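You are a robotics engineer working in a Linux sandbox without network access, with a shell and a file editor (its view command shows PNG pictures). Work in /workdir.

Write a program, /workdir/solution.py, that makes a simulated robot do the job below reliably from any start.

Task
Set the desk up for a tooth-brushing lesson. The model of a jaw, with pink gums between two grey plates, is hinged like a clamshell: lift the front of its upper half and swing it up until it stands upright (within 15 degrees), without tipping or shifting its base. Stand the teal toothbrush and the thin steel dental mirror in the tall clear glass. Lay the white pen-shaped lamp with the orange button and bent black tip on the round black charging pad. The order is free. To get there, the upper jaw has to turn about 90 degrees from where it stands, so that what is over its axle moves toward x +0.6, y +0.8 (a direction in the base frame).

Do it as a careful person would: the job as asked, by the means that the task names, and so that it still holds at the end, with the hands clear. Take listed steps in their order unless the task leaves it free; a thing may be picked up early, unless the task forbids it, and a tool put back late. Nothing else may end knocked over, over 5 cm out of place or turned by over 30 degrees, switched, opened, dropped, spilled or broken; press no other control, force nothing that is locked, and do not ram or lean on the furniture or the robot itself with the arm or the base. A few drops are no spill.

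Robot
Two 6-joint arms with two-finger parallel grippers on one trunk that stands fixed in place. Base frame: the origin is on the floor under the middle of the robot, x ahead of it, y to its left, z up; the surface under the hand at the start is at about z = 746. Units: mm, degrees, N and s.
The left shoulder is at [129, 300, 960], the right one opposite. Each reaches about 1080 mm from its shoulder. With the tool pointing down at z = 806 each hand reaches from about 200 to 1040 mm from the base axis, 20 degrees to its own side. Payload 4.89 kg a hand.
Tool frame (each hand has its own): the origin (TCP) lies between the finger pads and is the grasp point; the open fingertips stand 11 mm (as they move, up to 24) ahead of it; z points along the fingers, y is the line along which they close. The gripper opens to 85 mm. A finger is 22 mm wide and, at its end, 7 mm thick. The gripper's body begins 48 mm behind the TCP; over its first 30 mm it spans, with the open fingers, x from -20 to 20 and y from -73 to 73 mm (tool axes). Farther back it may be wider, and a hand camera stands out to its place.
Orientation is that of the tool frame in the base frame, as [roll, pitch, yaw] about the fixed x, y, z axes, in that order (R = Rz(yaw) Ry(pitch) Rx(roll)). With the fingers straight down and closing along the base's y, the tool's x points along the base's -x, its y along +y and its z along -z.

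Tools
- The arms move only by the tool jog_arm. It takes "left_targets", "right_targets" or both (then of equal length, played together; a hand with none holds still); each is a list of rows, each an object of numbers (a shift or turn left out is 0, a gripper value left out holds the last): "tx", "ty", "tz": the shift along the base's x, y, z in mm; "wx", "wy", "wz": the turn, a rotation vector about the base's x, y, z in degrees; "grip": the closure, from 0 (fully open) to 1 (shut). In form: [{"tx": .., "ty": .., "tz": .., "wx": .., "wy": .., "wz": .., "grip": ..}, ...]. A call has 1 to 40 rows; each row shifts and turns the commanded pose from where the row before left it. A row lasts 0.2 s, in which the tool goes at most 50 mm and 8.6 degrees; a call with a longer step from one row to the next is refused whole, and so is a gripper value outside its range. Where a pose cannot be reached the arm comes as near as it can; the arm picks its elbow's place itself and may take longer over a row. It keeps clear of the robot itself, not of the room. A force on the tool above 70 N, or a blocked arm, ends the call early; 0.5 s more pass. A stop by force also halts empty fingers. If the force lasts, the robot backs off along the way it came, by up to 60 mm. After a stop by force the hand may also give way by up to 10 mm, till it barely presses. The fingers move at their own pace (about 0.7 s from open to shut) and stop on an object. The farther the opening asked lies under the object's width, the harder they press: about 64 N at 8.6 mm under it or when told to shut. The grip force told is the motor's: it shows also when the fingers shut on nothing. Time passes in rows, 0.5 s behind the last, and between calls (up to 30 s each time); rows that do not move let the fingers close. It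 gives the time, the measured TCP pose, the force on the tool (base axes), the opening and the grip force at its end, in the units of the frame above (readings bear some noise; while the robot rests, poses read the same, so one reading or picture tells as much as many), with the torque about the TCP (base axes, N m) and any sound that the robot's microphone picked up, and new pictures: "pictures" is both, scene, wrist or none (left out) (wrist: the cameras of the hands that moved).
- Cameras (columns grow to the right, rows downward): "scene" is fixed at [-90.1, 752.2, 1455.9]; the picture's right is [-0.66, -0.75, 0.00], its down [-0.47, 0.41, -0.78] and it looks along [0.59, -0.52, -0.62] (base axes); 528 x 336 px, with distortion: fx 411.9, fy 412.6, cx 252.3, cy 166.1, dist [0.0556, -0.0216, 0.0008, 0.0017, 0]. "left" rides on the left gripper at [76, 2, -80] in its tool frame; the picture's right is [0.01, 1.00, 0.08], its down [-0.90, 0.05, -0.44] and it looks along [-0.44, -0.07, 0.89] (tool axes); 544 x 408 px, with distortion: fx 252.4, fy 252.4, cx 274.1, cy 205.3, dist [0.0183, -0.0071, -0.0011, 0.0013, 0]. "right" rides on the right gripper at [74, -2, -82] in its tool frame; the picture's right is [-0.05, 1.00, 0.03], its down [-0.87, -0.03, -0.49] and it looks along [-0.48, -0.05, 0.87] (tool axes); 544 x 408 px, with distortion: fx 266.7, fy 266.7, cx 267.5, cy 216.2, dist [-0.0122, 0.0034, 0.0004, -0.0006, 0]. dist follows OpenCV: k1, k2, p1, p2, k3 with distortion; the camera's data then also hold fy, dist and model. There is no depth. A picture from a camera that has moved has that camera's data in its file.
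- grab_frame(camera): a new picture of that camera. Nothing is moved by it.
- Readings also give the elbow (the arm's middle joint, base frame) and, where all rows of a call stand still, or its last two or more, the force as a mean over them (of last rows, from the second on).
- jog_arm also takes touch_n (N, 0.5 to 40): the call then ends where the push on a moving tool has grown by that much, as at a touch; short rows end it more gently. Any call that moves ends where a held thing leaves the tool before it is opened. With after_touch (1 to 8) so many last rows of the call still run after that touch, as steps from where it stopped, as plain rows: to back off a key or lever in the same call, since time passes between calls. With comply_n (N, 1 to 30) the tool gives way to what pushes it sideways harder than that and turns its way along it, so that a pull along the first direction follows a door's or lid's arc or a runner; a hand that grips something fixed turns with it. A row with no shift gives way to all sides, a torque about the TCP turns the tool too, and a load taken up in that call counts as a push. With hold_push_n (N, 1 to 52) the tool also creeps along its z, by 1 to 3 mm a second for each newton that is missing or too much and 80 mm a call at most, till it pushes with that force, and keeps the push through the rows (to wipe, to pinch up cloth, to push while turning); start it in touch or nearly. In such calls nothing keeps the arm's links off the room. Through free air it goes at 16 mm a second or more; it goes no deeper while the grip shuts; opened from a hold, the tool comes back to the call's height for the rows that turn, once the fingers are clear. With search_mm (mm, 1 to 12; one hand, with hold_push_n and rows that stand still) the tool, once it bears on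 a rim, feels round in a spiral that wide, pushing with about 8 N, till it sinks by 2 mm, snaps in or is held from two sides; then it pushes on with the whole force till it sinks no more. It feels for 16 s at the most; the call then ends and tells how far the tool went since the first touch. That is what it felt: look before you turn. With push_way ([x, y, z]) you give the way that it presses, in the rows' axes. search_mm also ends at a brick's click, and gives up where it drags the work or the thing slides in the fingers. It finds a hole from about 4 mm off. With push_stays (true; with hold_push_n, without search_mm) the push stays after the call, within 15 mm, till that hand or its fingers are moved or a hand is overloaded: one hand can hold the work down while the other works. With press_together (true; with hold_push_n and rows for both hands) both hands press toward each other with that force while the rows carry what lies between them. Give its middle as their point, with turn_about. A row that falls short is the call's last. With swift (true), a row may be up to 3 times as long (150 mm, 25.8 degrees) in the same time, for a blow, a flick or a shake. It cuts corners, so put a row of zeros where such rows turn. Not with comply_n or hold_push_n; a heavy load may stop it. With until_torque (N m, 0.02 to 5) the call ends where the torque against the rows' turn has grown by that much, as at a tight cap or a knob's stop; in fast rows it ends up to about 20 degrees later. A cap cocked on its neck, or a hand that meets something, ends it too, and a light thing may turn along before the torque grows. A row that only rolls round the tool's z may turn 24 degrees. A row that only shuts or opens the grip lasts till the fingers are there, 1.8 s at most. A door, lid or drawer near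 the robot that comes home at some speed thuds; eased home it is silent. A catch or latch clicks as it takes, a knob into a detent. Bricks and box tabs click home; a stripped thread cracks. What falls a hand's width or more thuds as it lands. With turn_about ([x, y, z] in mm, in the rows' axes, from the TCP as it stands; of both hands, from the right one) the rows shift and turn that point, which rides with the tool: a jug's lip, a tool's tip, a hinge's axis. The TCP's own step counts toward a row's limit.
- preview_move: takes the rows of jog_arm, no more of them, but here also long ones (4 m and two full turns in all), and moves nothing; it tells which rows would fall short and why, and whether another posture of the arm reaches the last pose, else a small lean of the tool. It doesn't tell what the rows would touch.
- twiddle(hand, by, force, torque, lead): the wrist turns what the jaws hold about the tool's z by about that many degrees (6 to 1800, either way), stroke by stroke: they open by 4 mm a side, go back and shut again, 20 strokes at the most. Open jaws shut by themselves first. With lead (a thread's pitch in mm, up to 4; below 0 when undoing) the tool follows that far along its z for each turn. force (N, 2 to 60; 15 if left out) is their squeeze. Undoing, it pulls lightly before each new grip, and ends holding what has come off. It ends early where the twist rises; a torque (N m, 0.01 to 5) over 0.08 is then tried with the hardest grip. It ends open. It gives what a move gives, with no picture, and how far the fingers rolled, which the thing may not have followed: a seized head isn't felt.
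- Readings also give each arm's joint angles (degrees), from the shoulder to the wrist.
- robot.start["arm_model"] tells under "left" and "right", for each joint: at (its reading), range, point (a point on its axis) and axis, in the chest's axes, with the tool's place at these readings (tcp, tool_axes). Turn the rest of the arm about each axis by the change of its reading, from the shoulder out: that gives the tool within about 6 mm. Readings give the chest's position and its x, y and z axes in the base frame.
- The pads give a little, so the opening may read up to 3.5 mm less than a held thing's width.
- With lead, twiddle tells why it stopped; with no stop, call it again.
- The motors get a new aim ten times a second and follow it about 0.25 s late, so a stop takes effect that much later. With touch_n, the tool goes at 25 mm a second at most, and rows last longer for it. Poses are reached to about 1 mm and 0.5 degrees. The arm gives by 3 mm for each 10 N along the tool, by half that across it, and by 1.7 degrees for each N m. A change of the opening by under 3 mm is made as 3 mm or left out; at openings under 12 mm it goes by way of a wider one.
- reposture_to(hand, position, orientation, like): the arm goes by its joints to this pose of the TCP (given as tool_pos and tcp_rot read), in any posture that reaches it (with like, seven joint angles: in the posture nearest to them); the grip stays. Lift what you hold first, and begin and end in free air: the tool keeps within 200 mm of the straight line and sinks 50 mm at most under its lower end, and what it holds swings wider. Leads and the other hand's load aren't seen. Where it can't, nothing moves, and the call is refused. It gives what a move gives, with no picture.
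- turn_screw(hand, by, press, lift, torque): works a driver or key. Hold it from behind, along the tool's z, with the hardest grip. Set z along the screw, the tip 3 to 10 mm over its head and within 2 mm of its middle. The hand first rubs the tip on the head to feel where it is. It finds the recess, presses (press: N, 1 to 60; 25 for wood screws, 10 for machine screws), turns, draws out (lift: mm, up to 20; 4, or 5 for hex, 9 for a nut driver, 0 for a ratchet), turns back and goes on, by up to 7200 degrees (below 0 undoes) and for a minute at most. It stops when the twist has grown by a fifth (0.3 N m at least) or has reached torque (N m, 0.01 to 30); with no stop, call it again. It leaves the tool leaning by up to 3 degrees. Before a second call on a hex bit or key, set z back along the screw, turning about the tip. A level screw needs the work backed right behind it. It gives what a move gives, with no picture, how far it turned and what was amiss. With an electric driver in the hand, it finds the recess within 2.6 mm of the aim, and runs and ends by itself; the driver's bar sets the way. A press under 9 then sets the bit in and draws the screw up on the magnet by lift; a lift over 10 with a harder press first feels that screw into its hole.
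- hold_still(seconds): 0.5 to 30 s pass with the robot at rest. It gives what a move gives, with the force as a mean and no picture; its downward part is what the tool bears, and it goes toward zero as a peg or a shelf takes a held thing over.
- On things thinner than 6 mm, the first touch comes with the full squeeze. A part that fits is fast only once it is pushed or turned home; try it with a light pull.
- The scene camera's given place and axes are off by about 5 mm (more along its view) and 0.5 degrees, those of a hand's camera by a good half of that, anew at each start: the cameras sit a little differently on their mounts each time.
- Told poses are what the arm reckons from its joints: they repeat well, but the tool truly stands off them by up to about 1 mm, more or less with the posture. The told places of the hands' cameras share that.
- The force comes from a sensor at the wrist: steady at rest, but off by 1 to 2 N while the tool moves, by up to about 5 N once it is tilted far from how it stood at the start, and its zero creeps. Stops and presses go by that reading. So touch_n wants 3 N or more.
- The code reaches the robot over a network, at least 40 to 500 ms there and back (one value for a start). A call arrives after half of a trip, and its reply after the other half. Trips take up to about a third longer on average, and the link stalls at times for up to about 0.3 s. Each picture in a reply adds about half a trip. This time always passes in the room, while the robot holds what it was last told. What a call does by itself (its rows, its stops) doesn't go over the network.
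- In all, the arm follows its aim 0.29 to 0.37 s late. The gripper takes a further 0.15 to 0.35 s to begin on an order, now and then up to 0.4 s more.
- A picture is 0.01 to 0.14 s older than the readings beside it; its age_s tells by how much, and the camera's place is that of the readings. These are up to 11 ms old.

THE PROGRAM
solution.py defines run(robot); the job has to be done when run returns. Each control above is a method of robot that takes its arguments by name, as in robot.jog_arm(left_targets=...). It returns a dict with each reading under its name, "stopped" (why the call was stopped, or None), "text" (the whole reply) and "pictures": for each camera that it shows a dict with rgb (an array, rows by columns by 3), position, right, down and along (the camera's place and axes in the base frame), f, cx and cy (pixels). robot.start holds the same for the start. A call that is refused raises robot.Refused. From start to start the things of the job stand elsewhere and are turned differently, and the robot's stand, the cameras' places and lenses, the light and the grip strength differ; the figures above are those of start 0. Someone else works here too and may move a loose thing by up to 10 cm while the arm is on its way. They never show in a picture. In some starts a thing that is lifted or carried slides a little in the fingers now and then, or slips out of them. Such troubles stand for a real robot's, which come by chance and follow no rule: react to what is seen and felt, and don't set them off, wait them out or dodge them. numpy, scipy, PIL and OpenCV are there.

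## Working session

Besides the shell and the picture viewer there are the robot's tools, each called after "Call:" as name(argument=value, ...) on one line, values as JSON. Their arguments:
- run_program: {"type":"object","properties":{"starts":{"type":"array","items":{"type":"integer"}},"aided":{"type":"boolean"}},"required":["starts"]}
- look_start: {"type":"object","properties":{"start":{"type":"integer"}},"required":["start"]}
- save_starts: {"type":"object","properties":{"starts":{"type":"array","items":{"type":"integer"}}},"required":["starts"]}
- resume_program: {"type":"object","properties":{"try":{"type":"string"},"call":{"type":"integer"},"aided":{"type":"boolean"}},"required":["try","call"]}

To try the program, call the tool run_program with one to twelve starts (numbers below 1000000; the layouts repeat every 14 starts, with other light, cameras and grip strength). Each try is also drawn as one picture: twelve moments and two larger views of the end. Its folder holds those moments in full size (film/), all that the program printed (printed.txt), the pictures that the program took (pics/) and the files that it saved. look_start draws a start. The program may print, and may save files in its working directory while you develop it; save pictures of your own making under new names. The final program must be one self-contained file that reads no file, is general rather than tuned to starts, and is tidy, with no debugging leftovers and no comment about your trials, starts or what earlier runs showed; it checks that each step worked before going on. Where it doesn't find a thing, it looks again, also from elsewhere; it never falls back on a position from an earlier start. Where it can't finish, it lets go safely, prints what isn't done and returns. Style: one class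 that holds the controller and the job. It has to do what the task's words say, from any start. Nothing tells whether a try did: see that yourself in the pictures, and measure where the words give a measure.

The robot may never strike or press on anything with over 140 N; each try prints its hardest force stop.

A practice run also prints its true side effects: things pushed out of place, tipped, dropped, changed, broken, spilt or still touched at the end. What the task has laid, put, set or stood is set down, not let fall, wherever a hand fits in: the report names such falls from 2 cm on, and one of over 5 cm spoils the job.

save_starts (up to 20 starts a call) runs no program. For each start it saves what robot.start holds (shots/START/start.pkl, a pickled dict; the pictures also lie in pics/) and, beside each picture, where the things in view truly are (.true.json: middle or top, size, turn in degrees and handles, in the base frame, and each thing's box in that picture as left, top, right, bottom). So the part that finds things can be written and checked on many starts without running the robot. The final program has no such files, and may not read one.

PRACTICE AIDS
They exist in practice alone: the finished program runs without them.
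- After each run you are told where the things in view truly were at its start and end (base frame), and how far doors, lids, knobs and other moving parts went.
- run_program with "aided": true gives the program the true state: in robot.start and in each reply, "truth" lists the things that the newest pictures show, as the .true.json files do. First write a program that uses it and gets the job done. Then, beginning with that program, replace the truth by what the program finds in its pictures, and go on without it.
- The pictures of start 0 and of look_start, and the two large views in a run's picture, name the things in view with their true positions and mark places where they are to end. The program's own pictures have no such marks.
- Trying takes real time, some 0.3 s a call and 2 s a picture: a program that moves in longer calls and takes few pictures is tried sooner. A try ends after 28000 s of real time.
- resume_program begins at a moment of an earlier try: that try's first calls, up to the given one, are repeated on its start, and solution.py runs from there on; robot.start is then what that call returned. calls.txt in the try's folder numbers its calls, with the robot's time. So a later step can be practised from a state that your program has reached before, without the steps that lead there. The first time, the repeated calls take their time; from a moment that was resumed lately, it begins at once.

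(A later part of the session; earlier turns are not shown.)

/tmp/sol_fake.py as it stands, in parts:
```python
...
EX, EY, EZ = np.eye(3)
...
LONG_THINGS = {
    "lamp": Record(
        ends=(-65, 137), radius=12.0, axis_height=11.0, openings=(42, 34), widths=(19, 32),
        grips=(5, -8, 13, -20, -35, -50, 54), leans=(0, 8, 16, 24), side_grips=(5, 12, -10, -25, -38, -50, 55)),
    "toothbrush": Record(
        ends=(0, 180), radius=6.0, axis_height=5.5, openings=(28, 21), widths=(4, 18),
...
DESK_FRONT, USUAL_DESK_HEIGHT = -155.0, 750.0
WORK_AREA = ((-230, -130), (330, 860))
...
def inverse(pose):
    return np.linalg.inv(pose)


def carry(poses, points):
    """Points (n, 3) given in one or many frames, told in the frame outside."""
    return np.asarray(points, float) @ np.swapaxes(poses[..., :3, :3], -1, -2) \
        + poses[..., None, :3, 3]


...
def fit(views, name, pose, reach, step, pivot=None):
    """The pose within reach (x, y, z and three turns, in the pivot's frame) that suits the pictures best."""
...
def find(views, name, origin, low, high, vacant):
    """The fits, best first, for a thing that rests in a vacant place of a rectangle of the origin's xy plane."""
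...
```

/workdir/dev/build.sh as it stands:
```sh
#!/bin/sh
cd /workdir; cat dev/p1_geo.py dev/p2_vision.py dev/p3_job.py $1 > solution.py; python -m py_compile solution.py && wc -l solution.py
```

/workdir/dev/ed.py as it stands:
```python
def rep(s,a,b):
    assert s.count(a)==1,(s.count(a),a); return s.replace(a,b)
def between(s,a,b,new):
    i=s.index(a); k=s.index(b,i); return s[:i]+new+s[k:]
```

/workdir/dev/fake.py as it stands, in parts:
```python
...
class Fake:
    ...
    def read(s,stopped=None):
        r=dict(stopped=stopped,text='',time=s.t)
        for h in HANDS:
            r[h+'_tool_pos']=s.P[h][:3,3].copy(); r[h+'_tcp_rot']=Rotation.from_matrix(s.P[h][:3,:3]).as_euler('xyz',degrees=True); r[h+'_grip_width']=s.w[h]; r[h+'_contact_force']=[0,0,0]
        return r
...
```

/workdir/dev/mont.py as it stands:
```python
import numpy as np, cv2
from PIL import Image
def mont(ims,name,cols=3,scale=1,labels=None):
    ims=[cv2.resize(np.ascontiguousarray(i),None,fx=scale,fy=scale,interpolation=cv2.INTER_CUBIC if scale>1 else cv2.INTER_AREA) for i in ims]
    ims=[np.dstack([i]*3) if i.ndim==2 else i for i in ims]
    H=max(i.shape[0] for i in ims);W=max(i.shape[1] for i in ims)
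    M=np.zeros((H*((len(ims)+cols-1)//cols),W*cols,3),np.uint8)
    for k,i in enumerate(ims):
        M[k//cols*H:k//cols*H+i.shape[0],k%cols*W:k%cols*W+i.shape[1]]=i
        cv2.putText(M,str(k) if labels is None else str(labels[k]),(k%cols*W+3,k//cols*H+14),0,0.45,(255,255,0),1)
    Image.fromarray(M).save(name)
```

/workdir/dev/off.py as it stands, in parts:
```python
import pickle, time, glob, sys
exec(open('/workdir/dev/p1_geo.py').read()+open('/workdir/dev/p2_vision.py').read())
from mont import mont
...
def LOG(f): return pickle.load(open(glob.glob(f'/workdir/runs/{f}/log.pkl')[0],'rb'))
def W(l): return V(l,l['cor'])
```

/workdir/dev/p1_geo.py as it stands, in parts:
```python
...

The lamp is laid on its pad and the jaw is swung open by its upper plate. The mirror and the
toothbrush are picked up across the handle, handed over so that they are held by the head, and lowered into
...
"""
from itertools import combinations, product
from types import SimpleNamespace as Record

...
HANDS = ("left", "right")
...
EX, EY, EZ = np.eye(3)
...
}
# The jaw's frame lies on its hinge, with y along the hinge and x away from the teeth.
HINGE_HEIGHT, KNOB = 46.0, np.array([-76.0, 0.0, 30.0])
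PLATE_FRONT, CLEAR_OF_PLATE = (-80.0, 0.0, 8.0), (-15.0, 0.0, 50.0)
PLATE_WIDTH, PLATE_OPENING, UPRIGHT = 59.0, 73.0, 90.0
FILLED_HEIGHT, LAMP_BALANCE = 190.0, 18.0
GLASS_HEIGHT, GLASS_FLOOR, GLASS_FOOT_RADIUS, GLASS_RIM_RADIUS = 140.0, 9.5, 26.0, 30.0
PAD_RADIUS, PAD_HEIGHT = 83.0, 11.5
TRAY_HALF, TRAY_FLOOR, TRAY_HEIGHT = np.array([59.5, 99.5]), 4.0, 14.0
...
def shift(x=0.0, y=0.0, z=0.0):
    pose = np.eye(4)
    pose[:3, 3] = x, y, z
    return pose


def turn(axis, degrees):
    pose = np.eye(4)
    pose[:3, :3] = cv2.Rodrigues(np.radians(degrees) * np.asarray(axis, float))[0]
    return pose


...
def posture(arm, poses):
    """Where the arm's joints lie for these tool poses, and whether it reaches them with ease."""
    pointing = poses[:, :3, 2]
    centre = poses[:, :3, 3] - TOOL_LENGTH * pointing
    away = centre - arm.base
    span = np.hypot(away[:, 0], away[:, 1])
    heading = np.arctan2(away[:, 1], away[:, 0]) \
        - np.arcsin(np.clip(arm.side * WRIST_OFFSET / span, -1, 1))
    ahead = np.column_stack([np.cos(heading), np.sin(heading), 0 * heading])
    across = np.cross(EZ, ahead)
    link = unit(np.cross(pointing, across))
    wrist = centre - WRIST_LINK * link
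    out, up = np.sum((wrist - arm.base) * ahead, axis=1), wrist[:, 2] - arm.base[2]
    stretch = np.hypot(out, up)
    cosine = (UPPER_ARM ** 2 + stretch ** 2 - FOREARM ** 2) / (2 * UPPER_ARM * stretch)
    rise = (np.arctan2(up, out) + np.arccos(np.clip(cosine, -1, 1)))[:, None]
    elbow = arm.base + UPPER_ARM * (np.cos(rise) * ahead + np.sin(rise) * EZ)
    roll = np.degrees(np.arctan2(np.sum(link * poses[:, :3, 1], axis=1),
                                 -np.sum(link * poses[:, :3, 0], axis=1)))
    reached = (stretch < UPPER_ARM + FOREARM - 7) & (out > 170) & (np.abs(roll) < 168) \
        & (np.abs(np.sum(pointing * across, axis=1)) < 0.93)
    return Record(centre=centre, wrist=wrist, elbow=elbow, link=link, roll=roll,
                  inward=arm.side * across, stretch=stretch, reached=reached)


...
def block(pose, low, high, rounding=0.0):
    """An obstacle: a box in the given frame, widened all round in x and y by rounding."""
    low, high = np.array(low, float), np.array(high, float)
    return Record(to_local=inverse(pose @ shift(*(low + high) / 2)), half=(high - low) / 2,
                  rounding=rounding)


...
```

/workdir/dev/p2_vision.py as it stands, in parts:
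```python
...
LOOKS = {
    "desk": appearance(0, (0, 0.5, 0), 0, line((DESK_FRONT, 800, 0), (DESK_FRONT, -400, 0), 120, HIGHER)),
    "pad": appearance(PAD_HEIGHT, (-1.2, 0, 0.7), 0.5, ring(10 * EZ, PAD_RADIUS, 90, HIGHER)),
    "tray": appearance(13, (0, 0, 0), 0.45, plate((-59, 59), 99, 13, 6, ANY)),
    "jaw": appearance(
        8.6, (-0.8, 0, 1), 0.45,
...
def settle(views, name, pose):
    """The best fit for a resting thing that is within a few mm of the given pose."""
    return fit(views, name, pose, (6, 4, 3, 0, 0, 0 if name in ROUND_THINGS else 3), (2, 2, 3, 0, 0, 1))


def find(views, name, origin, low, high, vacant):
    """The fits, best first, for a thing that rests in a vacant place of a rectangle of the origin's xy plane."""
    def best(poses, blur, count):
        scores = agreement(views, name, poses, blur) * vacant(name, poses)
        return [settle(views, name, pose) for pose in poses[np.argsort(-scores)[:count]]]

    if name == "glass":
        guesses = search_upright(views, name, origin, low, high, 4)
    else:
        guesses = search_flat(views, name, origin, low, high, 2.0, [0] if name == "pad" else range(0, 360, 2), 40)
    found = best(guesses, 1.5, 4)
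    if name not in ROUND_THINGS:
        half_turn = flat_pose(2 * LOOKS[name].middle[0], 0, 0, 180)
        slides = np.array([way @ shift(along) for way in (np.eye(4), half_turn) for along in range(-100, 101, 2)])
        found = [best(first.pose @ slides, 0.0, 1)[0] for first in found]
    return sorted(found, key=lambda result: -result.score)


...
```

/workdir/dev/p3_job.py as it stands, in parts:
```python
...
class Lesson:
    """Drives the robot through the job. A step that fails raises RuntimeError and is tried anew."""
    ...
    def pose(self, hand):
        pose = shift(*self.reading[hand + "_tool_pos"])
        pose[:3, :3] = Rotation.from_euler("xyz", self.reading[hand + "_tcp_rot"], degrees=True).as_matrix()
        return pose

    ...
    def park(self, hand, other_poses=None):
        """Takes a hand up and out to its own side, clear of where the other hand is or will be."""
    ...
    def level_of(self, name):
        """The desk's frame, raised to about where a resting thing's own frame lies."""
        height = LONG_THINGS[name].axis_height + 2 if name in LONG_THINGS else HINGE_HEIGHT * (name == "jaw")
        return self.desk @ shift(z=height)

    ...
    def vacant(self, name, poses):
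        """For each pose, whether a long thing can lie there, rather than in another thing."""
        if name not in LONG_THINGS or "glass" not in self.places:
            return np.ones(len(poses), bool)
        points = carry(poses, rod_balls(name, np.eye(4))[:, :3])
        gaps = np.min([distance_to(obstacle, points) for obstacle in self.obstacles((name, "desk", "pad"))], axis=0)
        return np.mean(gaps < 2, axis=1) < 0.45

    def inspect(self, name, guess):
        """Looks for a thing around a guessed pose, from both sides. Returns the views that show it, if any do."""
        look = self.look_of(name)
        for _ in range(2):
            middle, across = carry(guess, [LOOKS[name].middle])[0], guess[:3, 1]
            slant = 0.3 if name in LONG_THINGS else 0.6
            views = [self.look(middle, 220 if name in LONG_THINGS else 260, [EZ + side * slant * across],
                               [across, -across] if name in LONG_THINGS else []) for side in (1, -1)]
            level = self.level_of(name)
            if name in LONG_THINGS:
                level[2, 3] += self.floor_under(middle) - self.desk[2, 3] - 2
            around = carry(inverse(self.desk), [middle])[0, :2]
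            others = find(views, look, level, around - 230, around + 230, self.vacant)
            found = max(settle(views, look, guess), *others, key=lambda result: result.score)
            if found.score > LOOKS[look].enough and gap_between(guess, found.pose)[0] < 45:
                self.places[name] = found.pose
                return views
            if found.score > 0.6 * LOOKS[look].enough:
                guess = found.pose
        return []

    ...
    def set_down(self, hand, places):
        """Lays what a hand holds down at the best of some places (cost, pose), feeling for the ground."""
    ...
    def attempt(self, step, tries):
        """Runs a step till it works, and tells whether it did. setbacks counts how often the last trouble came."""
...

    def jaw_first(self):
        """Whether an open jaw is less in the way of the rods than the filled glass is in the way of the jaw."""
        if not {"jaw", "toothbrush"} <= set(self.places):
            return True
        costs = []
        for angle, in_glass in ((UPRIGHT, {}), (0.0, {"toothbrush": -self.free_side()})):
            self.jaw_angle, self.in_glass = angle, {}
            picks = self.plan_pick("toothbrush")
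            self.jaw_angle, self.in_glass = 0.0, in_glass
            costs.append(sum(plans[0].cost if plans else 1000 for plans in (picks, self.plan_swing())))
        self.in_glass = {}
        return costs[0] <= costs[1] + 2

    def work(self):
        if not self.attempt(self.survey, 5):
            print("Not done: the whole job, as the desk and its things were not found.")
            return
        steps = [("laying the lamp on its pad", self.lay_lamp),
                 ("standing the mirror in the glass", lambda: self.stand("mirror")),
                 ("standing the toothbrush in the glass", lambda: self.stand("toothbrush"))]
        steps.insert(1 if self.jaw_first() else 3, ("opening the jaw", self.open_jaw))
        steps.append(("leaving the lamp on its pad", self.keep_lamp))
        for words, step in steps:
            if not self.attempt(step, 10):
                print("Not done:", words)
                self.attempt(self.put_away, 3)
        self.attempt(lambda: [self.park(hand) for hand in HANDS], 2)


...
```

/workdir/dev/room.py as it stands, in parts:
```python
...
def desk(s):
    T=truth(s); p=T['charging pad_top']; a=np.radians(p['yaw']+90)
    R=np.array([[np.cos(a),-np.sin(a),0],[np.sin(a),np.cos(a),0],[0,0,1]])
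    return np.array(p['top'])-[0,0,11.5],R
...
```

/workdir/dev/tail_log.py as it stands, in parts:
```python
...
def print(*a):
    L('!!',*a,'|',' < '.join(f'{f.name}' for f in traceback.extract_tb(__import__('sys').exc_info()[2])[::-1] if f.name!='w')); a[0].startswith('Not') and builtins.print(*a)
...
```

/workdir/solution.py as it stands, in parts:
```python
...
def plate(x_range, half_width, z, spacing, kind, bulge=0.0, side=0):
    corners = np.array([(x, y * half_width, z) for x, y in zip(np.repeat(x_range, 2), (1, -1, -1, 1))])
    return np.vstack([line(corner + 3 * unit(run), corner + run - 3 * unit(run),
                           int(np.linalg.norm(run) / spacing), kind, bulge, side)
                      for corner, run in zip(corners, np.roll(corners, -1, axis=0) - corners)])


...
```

View /workdir/dev/m1.png

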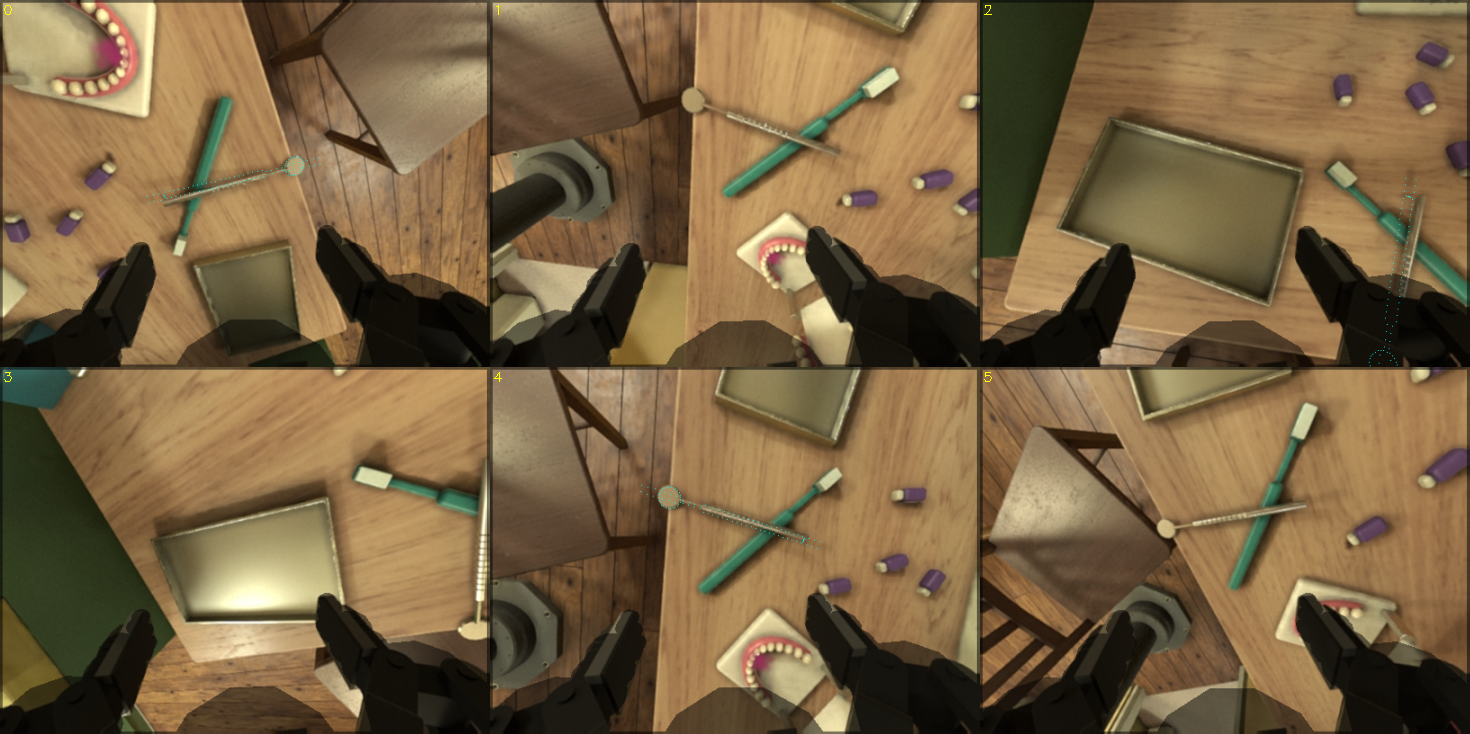

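```bash
cd /workdir/dev; cat > t21.py <<'E'
exec(open('off.py').read()); exec(open('p3_job.py').read())
L=LOG('017_start46')
j=Lesson.__new__(Lesson); j.desk=L[28]['desk']; j.places=L[28]['places']; j.capsules=[]; j.jaw_angle=89; j.in_glass={}
for idx in ((25,26),(27,28),(35,36),(37,38),(39,40),(41,42),(52,53),(54,55),(58,59),(71,72),(75,76),(109,110)):
    vs=[W(L[i]) for i in idx]; r=find(vs,'mirror',j.level_of('mirror'),*WORK_AREA,j.vacant); t=time.time()
    r2=[fit(vs,'mirror',x.pose,(2,4,9,0,9,1),(2,2,3,0,3,1)) for x in r]
    print(idx,round(time.time()-t,1),[(round(float(x.score),2),round(float(y.score),2),int(j.vacant('mirror',y.pose[None])[0]),carry(inverse(j.desk)@y.pose,[75*EX])[0].round().astype(int).tolist()) for x,y in zip(r,r2)])
E
OMP_NUM_THREADS=1 python t21.py
```

```text
(25, 26) 1.2 [(0.38, 0.38, 1, [5, 647, 8]), (0.37, 0.38, 1, [-158, 443, 6]), (0.36, 0.47, 1, [-99, 494, 10]), (0.24, 0.24, 1, [-62, 453, -2])]
(27, 28) 1.3 [(0.39, 0.4, 1, [-99, 493, 7]), (0.37, 0.38, 1, [4, 646, 8]), (0.36, 0.38, 1, [4, 646, 8]), (0.35, 0.35, 1, [15, 700, 7])]
(35, 36) 1.2 [(0.43, 0.45, 1, [-100, 493, 5]), (0.26, 0.37, 1, [-162, 572, -6]), (0.22, 0.24, 1, [1, 456, -4]), (0.21, 0.21, 1, [-24, 439, 10])]
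(37, 38) 1.2 [(0.38, 0.53, 1, [-99, 495, 8]), (0.37, 0.38, 1, [-161, 442, -7]), (0.34, 0.37, 1, [7, 645, -2]), (0.29, 0.3, 1, [-78, 591, 6])]
(39, 40) 1.2 [(0.37, 0.38, 1, [-161, 442, -5]), (0.37, 0.51, 1, [-99, 494, 9]), (0.35, 0.36, 1, [-160, 572, -2]), (0.27, 0.28, 1, [-79, 590, 5])]
(41, 42) 1.2 [(0.41, 0.44, 1, [-99, 493, 12]), (0.35, 0.39, 1, [-162, 571, -2]), (0.25, 0.27, 1, [-208, 552, -3]), (0.23, 0.23, 1, [-98, 514, 3])]
(52, 53) 1.3 [(0.47, 0.47, 1, [-98, 493, 7]), (0.47, 0.47, 1, [-98, 494, 8]), (0.24, 0.24, 1, [3, 651, 9]), (0.2, 0.21, 1, [31, 717, -2])]
(54, 55) 1.2 [(0.38, 0.52, 1, [-99, 495, 8]), (0.37, 0.38, 1, [-160, 443, -5]), (0.32, 0.33, 1, [-161, 572, -7]), (0.23, 0.23, 1, [-63, 452, -3])]
(58, 59) 1.2 [(0.39, 0.53, 1, [-99, 494, 9]), (0.35, 0.38, 1, [-161, 442, -6]), (0.3, 0.32, 1, [-160, 572, -5]), (0.24, 0.24, 1, [-63, 451, -3])]
(71, 72) 1.3 [(0.41, 0.41, 1, [10, 679, 9]), (0.41, 0.41, 1, [10, 679, 9]), (0.37, 0.37, 1, [4, 648, 9]), (0.35, 0.36, 1, [17, 716, 10])]
(75, 76) 1.3 [(0.39, 0.4, 1, [-160, 442, -5]), (0.38, 0.53, 1, [-99, 494, 9]), (0.32, 0.37, 1, [7, 644, -1]), (0.32, 0.33, 1, [-161, 572, -5])]
(109, 110) 1.2 [(0.56, 0.59, 1, [-100, 495, 10]), (0.35, 0.37, 1, [-161, 442, -6]), (0.33, 0.34, 1, [5, 646, 5]), (0.32, 0.32, 1, [-162, 572, -1])]
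```

```bash
cd /workdir/dev; python - <<'E'
from ed import *
s=open('p3_job.py').read()
s=rep(s,'''whether a long thing can lie there, rather than in another thing."""''','''whether a long thing can lie there, rather than in another thing or off the desk."""''')
s=rep(s,"        return np.mean(gaps < 2, axis=1) < 0.45\n","        return (np.mean(gaps < 3, axis=1) < 0.45) & (carry(inverse(self.desk), points.mean(axis=1))[:, 0] > DESK_FRONT)\n")
s=rep(s,"""            others = find(views, look, level, around - 230, around + 230, self.vacant)
            found = max(settle(views, look, guess), *others, key=lambda result: result.score)
""","""            fits = [settle(views, look, guess), *find(views, look, level, around - 230, around + 230, self.vacant)]
            if name in LONG_THINGS and max(result.score for result in fits) < LOOKS[look].enough:
                fits = [settle_aslant(views, look, result.pose) for result in fits]
            found = max(fits, key=lambda result: result.score)
""")
open('p3_job.py','w').write(s)
s=open('p2_vision.py').read()
s=rep(s,"def find(views, name, origin",'''def settle_aslant(views, name, pose):
    """The same for a long thing that may have fallen across something."""
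    return fit(views, name, pose, (2, 4, 9, 0, 9, 1), (2, 2, 3, 0, 3, 1))


def find(views, name, origin''')
open('p2_vision.py','w').write(s)
E
OMP_NUM_THREADS=1 python t21.py | cut -c1-170
```

```text
(25, 26) 1.3 [(0.38, 0.38, 1, [5, 647, 8]), (0.36, 0.47, 1, [-99, 494, 10]), (0.27, 0.27, 1, [-82, 591, 11]), (0.24, 0.24, 1, [-62, 453, -2])]
(27, 28) 1.3 [(0.39, 0.4, 1, [-99, 493, 7]), (0.37, 0.38, 1, [4, 646, 8]), (0.36, 0.38, 1, [4, 646, 8]), (0.35, 0.35, 1, [15, 700, 7])]
(35, 36) 1.2 [(0.43, 0.45, 1, [-100, 493, 5]), (0.29, 0.29, 1, [-53, 585, 8]), (0.22, 0.24, 1, [1, 456, -4]), (0.21, 0.21, 1, [-24, 439, 10])]
(37, 38) 1.2 [(0.38, 0.53, 1, [-99, 495, 8]), (0.29, 0.3, 1, [-78, 591, 6]), (0.23, 0.24, 0, [-2, 602, -1]), (0.22, 0.23, 1, [-63, 452, -2])]
(39, 40) 1.2 [(0.37, 0.51, 1, [-99, 494, 9]), (0.27, 0.28, 1, [-79, 590, 5]), (0.24, 0.24, 1, [-64, 451, -3]), (0.23, 0.23, 1, [15, 368, 0])]
(41, 42) 1.2 [(0.41, 0.44, 1, [-99, 493, 12]), (0.24, 0.31, 1, [-98, 501, -12]), (0.23, 0.23, 1, [-98, 514, 3]), (0.22, 0.22, 1, [-61, 452, -2])]
(52, 53) 1.2 [(0.47, 0.47, 1, [-98, 493, 7]), (0.47, 0.47, 1, [-98, 494, 8]), (0.24, 0.24, 1, [3, 651, 9]), (0.2, 0.21, 1, [31, 717, -2])]
(54, 55) 1.2 [(0.38, 0.52, 1, [-99, 495, 8]), (0.34, 0.37, 1, [1, 647, 20]), (0.3, 0.3, 1, [-82, 591, 11]), (0.23, 0.23, 1, [-63, 452, -3])]
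(58, 59) 1.2 [(0.39, 0.53, 1, [-99, 494, 9]), (0.24, 0.24, 1, [-63, 451, -3]), (0.22, 0.23, 1, [-73, 405, 13]), (0.21, 0.22, 1, [1, 562, 5])]
(71, 72) 1.3 [(0.41, 0.41, 1, [10, 679, 9]), (0.41, 0.41, 1, [10, 679, 9]), (0.35, 0.36, 1, [17, 716, 10]), (0.33, 0.35, 1, [18, 726, 11])]
(75, 76) 1.1 [(0.38, 0.53, 1, [-99, 494, 9]), (0.32, 0.37, 1, [7, 644, -1]), (0.29, 0.29, 1, [-81, 590, 11]), (0.23, 0.23, 1, [-63, 451, -2])]
(109, 110) 1.2 [(0.56, 0.59, 1, [-100, 495, 10]), (0.56, 0.59, 1, [-100, 495, 10]), (0.33, 0.34, 1, [5, 646, 5]), (0.31, 0.31, 1, [-141, 568, 3])]
```

```bash
cd /workdir; head -9 runs/017_start46/dev.txt | cut -c1-260; for d in runs/009* runs/01[0-37]*; do echo $(basename $d) $(grep -m1 '^    tray' $d/dev.txt) $(grep -m1 -o "('tray', [0-9.]*)" $d/dev.txt); done | awk '{print}' | paste - - | cut -c1-150
```

```text
[24] t=44.6 p8 survey 
    pad [-3.9  5.3  0.8  0.2] 
    tray [  -1.8    1.2    0.9 -179.9] 
    glass [0.3 2.2 0.3 0. ] 
    jaw [-1.6  0.1  1.2  0.1] 
    lamp [-1.8  2.4  1.1 -0.2] 
    toothbrush [-0.8  1.   0.9 -0.1] 
    mirror [-1.8  3.1  2.5 -0.5] [('pad', 0.92), ('desk', 0.54), ('tray', 0.62), ('glass', 0.45), ('jaw', 0.75), ('lamp', 0.76), ('toothbrush', 0.72), ('mirror', 0.41)] 4 1767
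[30] t=79.6 p10 inspect lamp True [('lamp', 0.91)] [-2.   2.3 -0.   0.2]
009_start15 tray [ -1.5 2. 1.9 -179.6] ('tray', 0.64)	009_start16 tray [ -0. 0.6 1. -179.9] ('tray', 0.63)
009_start17 tray [-1.6 0.2 -3.4 0.3] ('tray', 0.56)	009_start18 tray [ -2.3 -0.3 2. -179.8] ('tray', 0.59)
009_start19 tray [ -0.5 1.5 0. -180. ] ('tray', 0.62)	009_start22 tray [-1.3 0.2 -1.2 -0.3] ('tray', 0.56)
009_start25 tray [ -1.8 -0.7 -4.4 180. ] ('tray', 0.61)	009_start26 tray [ -2.1 0.9 -0.3 179.7] ('tray', 0.58)
009_start27 tray [-2.5 0.8 -0.5 -0.3] ('tray', 0.54)	010_start28 tray [-3.3 0.9 -1.5 0.3] ('tray', 0.62)
010_start29 tray [-0.4 1.7 -2.3 0.3] ('tray', 0.57)	010_start30 tray [ -0.8 1.1 0. 180. ] ('tray', 0.63)
010_start31 tray [ -1.4 -0.1 -4.1 -179.7] ('tray', 0.56)	010_start32 tray [ -0.2 0.4 1.8 -179.7] ('tray', 0.57)
010_start33 tray [-0.7 0.2 -3.7 0.1] ('tray', 0.63)	010_start34 tray [ -2.4 0. -1.1 179.5] ('tray', 0.49)
010_start35 tray [ -1.7 1.4 -1.9 -179.8] ('tray', 0.58)	010_start37 tray [-0.6 0.8 -2.8 0.5] ('tray', 0.59)
010_start38 tray [-1.1 -1.4 -2.3 0.2] ('tray', 0.63)	010_start40 tray [ -2.3 0.5 0.4 179.8] ('tray', 0.61)
010_start41 tray [-2.1 1.4 0.4 0. ] ('tray', 0.62)	011_start42 tray [ -0.2 0.5 0.1 -179.5] ('tray', 0.61)
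011_start45 tray [-0.7 -0.1 -3.1 0.2] ('tray', 0.56)	011_start46 tray [ -1.2 1.7 1.6 -179.7] ('tray', 0.62)
011_start47 tray [-2.5 0.1 -2. 0.1] ('tray', 0.54)	011_start51 tray [-0.5 0.1 -2.3 0.4] ('tray', 0.56)
011_start52 tray [-1.9 1.6 -0.4 0.2] ('tray', 0.6)	011_start53 tray [ -1.9 2.1 -1.2 -179.9] ('tray', 0.51)
011_start54 tray [ -2.1 1.1 -1.2 179.5] ('tray', 0.63)	012_start42 tray [ -0.7 0.7 -0.4 -179.5] ('tray', 0.61)
012_start45 tray [ -1. 0.1 -3.9 -179.5] ('tray', 0.56)	013_start47 tray [ -2.7 0.2 -2.2 -180. ] ('tray', 0.54)
013_start51 tray [ -0.7 0.1 -2.5 -179.6] ('tray', 0.55)	013_start52 tray [ -1.5 -0. -3.1 -179.7] ('tray', 0.61)
017_start46 tray [ -1.8 1.2 0.9 -179.9] ('tray', 0.62)	017_start48 tray [ -1.4 -2. -2.6 179.7] ('tray', 0.57)
017_start53 tray [-2. 2.2 -0.9 -0.1] ('tray', 0.51)	017_start54 tray [-2.3 0.8 -1.3 -0.6] ('tray', 0.63)
017_start55 tray [-0.7 2.4 -0.9 -0. ] ('tray', 0.54)	
```

```bash
cd /workdir; dev/build.sh; awk 'length>120{print FILENAME":"FNR": "length": "$0}' dev/p1_geo.py dev/p2_vision.py dev/p3_job.py; python -m pyflakes solution.py 2>&1 | head; python - <<'E'
import ast,re
s=open('solution.py').read(); t=ast.parse(s)
names=set()
for n in ast.walk(t):
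    if isinstance(n,(ast.FunctionDef,)): names.add(n.name)
    if isinstance(n,ast.Name) and isinstance(n.ctx,ast.Store): names.add(n.id)
    if isinstance(n,ast.keyword) and n.arg: names.add(n.arg)
print([n for n in names if len(re.findall(r'\b'+n+r'\b',s))<2])
for k in ('stretch','level','inward','as_taken','told','support'): print(k,len(re.findall(r'\.'+k+r'\b',s)))
E
```

```text
1450 solution.py
dev/p3_job.py:633: 121:             cost = 0.3 * abs(veer) + 2 * degrees + 0.03 * abs(rolls[1] - rolls[0]) + 20 * abs(poses[0, :3, 0] @ to_other)
dev/p3_job.py:748: 124:             self.set_down(hand, [(order + 2 * tilt + roll, flat_pose(*spot, yaw) @ lying @ turn(EY, -tilt) @ turn(EX, roll))
python3.13: No module named pyflakes
['__init__', 'default', 'borderMode', 'f_scale']
stretch 0
level 2
inward 4
as_taken 1
told 2
support 1
```

```bash
cd /workdir/dev; python - <<'E'
from ed import *
s=open('p1_geo.py').read()
s=between(s,"The lamp is laid on its pad and",'"""\nfrom itertools',"""The things are found by fitting their outlines to the hand cameras' pictures. The lamp is laid on its pad, and the
jaw is swung open by its upper plate. The mirror and the toothbrush are picked up across the handle, handed over so
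that they are held by the head, and lowered into the glass till they stand on its bottom. Each step is checked by
sight and tried anew if it failed. Lengths are in mm and angles in degrees; poses are 4 x 4 matrices.
""")
s=rep(s,"""link=link, roll=roll,
                  inward=arm.side * across, stretch=stretch, reached=reached)""","""link=link, roll=roll, inward=arm.side * across,
                  reached=reached)""")
s=rep(s,"""-1, -2) \\
        + poses[..., None, :3, 3]""","-1, -2) + poses[..., None, :3, 3]")
s=rep(s,"""half=(high - low) / 2,
                  rounding=rounding)""","half=(high - low) / 2, rounding=rounding)")
s=rep(s,"""axis=1),
                                 -np.sum(link""","axis=1), -np.sum(link")
s=rep(s,"""}
# The jaw's frame""","""}
LAMP_BALANCE = 18.0

# The jaw's frame""")
s=rep(s,"""FILLED_HEIGHT, LAMP_BALANCE = 190.0, 18.0
GLASS_HEIGHT, GLASS_FLOOR, GLASS_FOOT_RADIUS, GLASS_RIM_RADIUS = 140.0, 9.5, 26.0, 30.0
""","""
# The frames of the glass, the pad and the tray lie on the desk, under their middles.
GLASS_HEIGHT, GLASS_FLOOR, FILLED_HEIGHT = 140.0, 9.5, 190.0
GLASS_FOOT_RADIUS, GLASS_RIM_RADIUS = 26.0, 30.0
""")
open('p1_geo.py','w').write(s)

s=open('p3_job.py').read()
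s=rep(s,"0.03 * abs(rolls[1] - rolls[0]) + 20 * abs(poses[0, :3, 0] @ to_other)","0.03 * np.ptp(rolls) + 20 * abs(poses[0, :3, 0] @ to_other)")
s=between(s,"            self.set_down(hand, [(order + 2 * tilt","    def jaw_first","""            ways = [(2 * tilt + roll, turn(EZ, yaw) @ lying @ turn(EY, -tilt) @ turn(EX, roll))
                    for yaw, tilt, roll in product(range(0, 360, 30), tilts, range(0, 360, 90))]
            self.set_down(hand, [(order + cost, shift(*spot) @ way)
                                 for order, spot in enumerate(spots) for cost, way in ways])

    def withdraw(self):
        for hand in HANDS:
            self.park(hand)

""")
s=between(s,"                self.attempt(self.put_away, 3)","\n\ndef run","""                if not self.attempt(self.put_away, 3):
                    print("Not done: laying down what is still held")
        if not self.attempt(self.withdraw, 2):
            print("Not done: taking the hands clear")
""")
open('p3_job.py','w').write(s)
E
sed -n '/    def arc/,/    def open_jaw/p' p3_job.py; export OMP_NUM_THREADS=1; (python fake.py 0 0 1 2 3 4 5 6 > /tmp/a.txt &  python fake.py 0 7 8 9 10 11 12 13 > /tmp/b.txt; wait); cat /tmp/a.txt /tmp/b.txt | cut -c1-130; cd ..; dev/build.sh; awk 'length>120' solution.py
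```

```text
    def arc(self, hold, goal, count):
        """The poses of a tool that holds the upper plate's front while this swings to an angle.
        Under way it turns a little ahead and bears on the hinge, so that a stiff one cannot lift the base."""
        angles = np.linspace(self.jaw_angle, goal, count)
        leads = np.interp(angles - angles[0], (0, 2, 50, 90), (0, 3, 6.5, 4.5))
        pushes = np.interp(angles, (30, 80), (0, 4)) * (leads > 0)
        return np.array([self.places["jaw"] @ turn(EY, angle) @ shift(*PLATE_FRONT + push * EX) @ turn(EY, lead) @ hold
                         for angle, lead, push in zip(angles, leads, pushes)])

    def plan_swing(self):
        """Ways to take the front of the upper plate by its sides and swing it upright, or else half way."""
        goals = [UPRIGHT, UPRIGHT - 5] + [UPRIGHT / 2] * int(self.jaw_angle < UPRIGHT / 4)
        options = []
        for goal, slant, flip in product(goals, range(0, 101, 4), (0, 180)):
            hold = turn(EY, 180 - slant) @ flat_pose(0, 0, -8, flip)
            clear = shift(*CLEAR_OF_PLATE) @ hold
            (before, after), arc = self.arc(clear, goal, 2), self.arc(hold, goal, 10)
            poses = np.array([before, *arc, after])
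            cost = 30 * poses[:, 2, 2].max() + UPRIGHT - goal
            options += [Record(cost=cost + 0.01 * np.linalg.norm(before[:3, 3] - self.pose(hand)[:3, 3]),
                               hand=hand, poses=poses, hold=hold, goal=goal)
                        for hand in HANDS if np.abs(np.diff(posture(self.arms[hand], poses).roll)).max() < 60]
        return self.rank(options, 20, 2, opening=PLATE_OPENING, ignore=("jaw",))

    def swing_jaw(self):
        plan = self.approach(self.plan_swing())
        hand, (before, take) = plan.hand, plan.poses[:2]
        if not self.jaw_angle:
            self.confirm("jaw", [self.snap(hand)])
        self.set_fingers(hand, PLATE_OPENING)
        if not self.feel(hand, take, 4.0, 4.0):
            self.move(hand, take)
            self.set_fingers(hand, 0)
        if abs(self.opening(hand) - PLATE_WIDTH) > 5:
            self.let_go(hand, PLATE_OPENING, before)
            raise RuntimeError("the fingers missed the upper jaw")
        self.jog(hand, rows_of(self.arc(plan.hold, plan.goal, 37)) + [REST], touch_n=30.0)
        self.jaw_angle = min(self.jaw_angle + gap_between(take, self.pose(hand))[1], plan.goal)
        self.let_go(hand, PLATE_OPENING, self.pose(hand) @ inverse(take) @ before)

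    def open_jaw(self):
== 0/0 sim 384 cpu 17 pics 49 jaw 95 R:lamp@5/0 L:jaw/48 L:mirr@58/0 R:mirr@160/45 L:toot@80/0 R:toot@180/45 l6,56 m-33,243 t-83,2
== 1/0 sim 398 cpu 18 pics 49 jaw 94 R:lamp@54/0 L:jaw/48 L:mirr@58/0 R:mirr@160/45 L:toot@80/0 R:toot@180/45 l-116,55 m-37,243 t-
== 2/0 sim 383 cpu 22 pics 49 jaw 94 R:lamp@16/12 L:jaw/44 L:mirr@58/0 R:mirr@160/30 L:toot@98/12 R:toot@180/33 l5,55 m-109,243 t-
== 3/0 sim 408 cpu 18 pics 49 jaw 94 R:lamp@5/0 L:jaw/48 L:mirr@58/0 R:mirr@160/45 L:toot@80/0 R:toot@180/45 l-136,56 m-99,243 t-8
== 4/0 sim 470 cpu 18 pics 53 jaw 95 R:lamp@5/0 R:jaw/52 R:mirr@25/30 L:mirr@70/45 R:mirr@159/25 R:toot@80/0 L:toot@26/60 R:toot@1
== 5/0 sim 384 cpu 16 pics 49 jaw 90 R:lamp@5/0 L:jaw/48 L:mirr@72/0 R:mirr@160/45 L:toot@80/0 R:toot@180/45 l-47,55 m-23,243 t-70
== 6/0 sim 448 cpu 17 pics 51 jaw 96 R:lamp@-11/12 R:jaw/24 R:jaw/25 L:mirr@58/0 R:mirr@160/30 L:toot@80/0 R:toot@180/45 l-45,194 
== 7/0 sim 372 cpu 17 pics 49 jaw 95 R:lamp@8/12 R:jaw/36 L:mirr@58/0 R:mirr@160/45 L:toot@80/0 R:toot@180/45 l-70,62 m-33,242 t-1
== 8/0 sim 398 cpu 17 pics 49 jaw 95 R:lamp@5/0 L:jaw/56 L:mirr@58/0 R:mirr@160/45 L:toot@80/0 R:toot@180/45 l-91,55 m-86,243 t-79
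== 9/0 sim 384 cpu 17 pics 49 jaw 95 R:lamp@5/0 L:jaw/48 L:mirr@58/0 R:mirr@160/45 L:toot@80/0 R:toot@180/45 l-82,55 m-45,242 t-72
== 10/0 sim 397 cpu 17 pics 49 jaw 90 R:lamp@5/0 R:jaw/48 L:mirr@58/0 R:mirr@160/30 L:toot@80/0 R:toot@180/45 l-51,55 m-35,242 t-8
== 11/0 sim 379 cpu 16 pics 49 jaw 94 R:lamp@5/16 L:jaw/48 L:mirr@58/0 R:mirr@160/30 L:toot@80/0 R:toot@180/45 l-30,57 m-29,242 t-
== 12/0 sim 374 cpu 17 pics 49 jaw 95 R:lamp@5/0 L:mirr@58/0 R:mirr@160/30 L:toot@80/0 R:toot@180/45 L:jaw/48 l-126,55 m-37,242 t-
== 13/0 sim 415 cpu 17 pics 51 jaw 90 R:lamp@5/0 L:jaw/24 L:jaw/29 L:mirr@58/0 R:mirr@160/45 L:toot@80/0 R:toot@180/45 l-84,56 m-3
1459 solution.py
```

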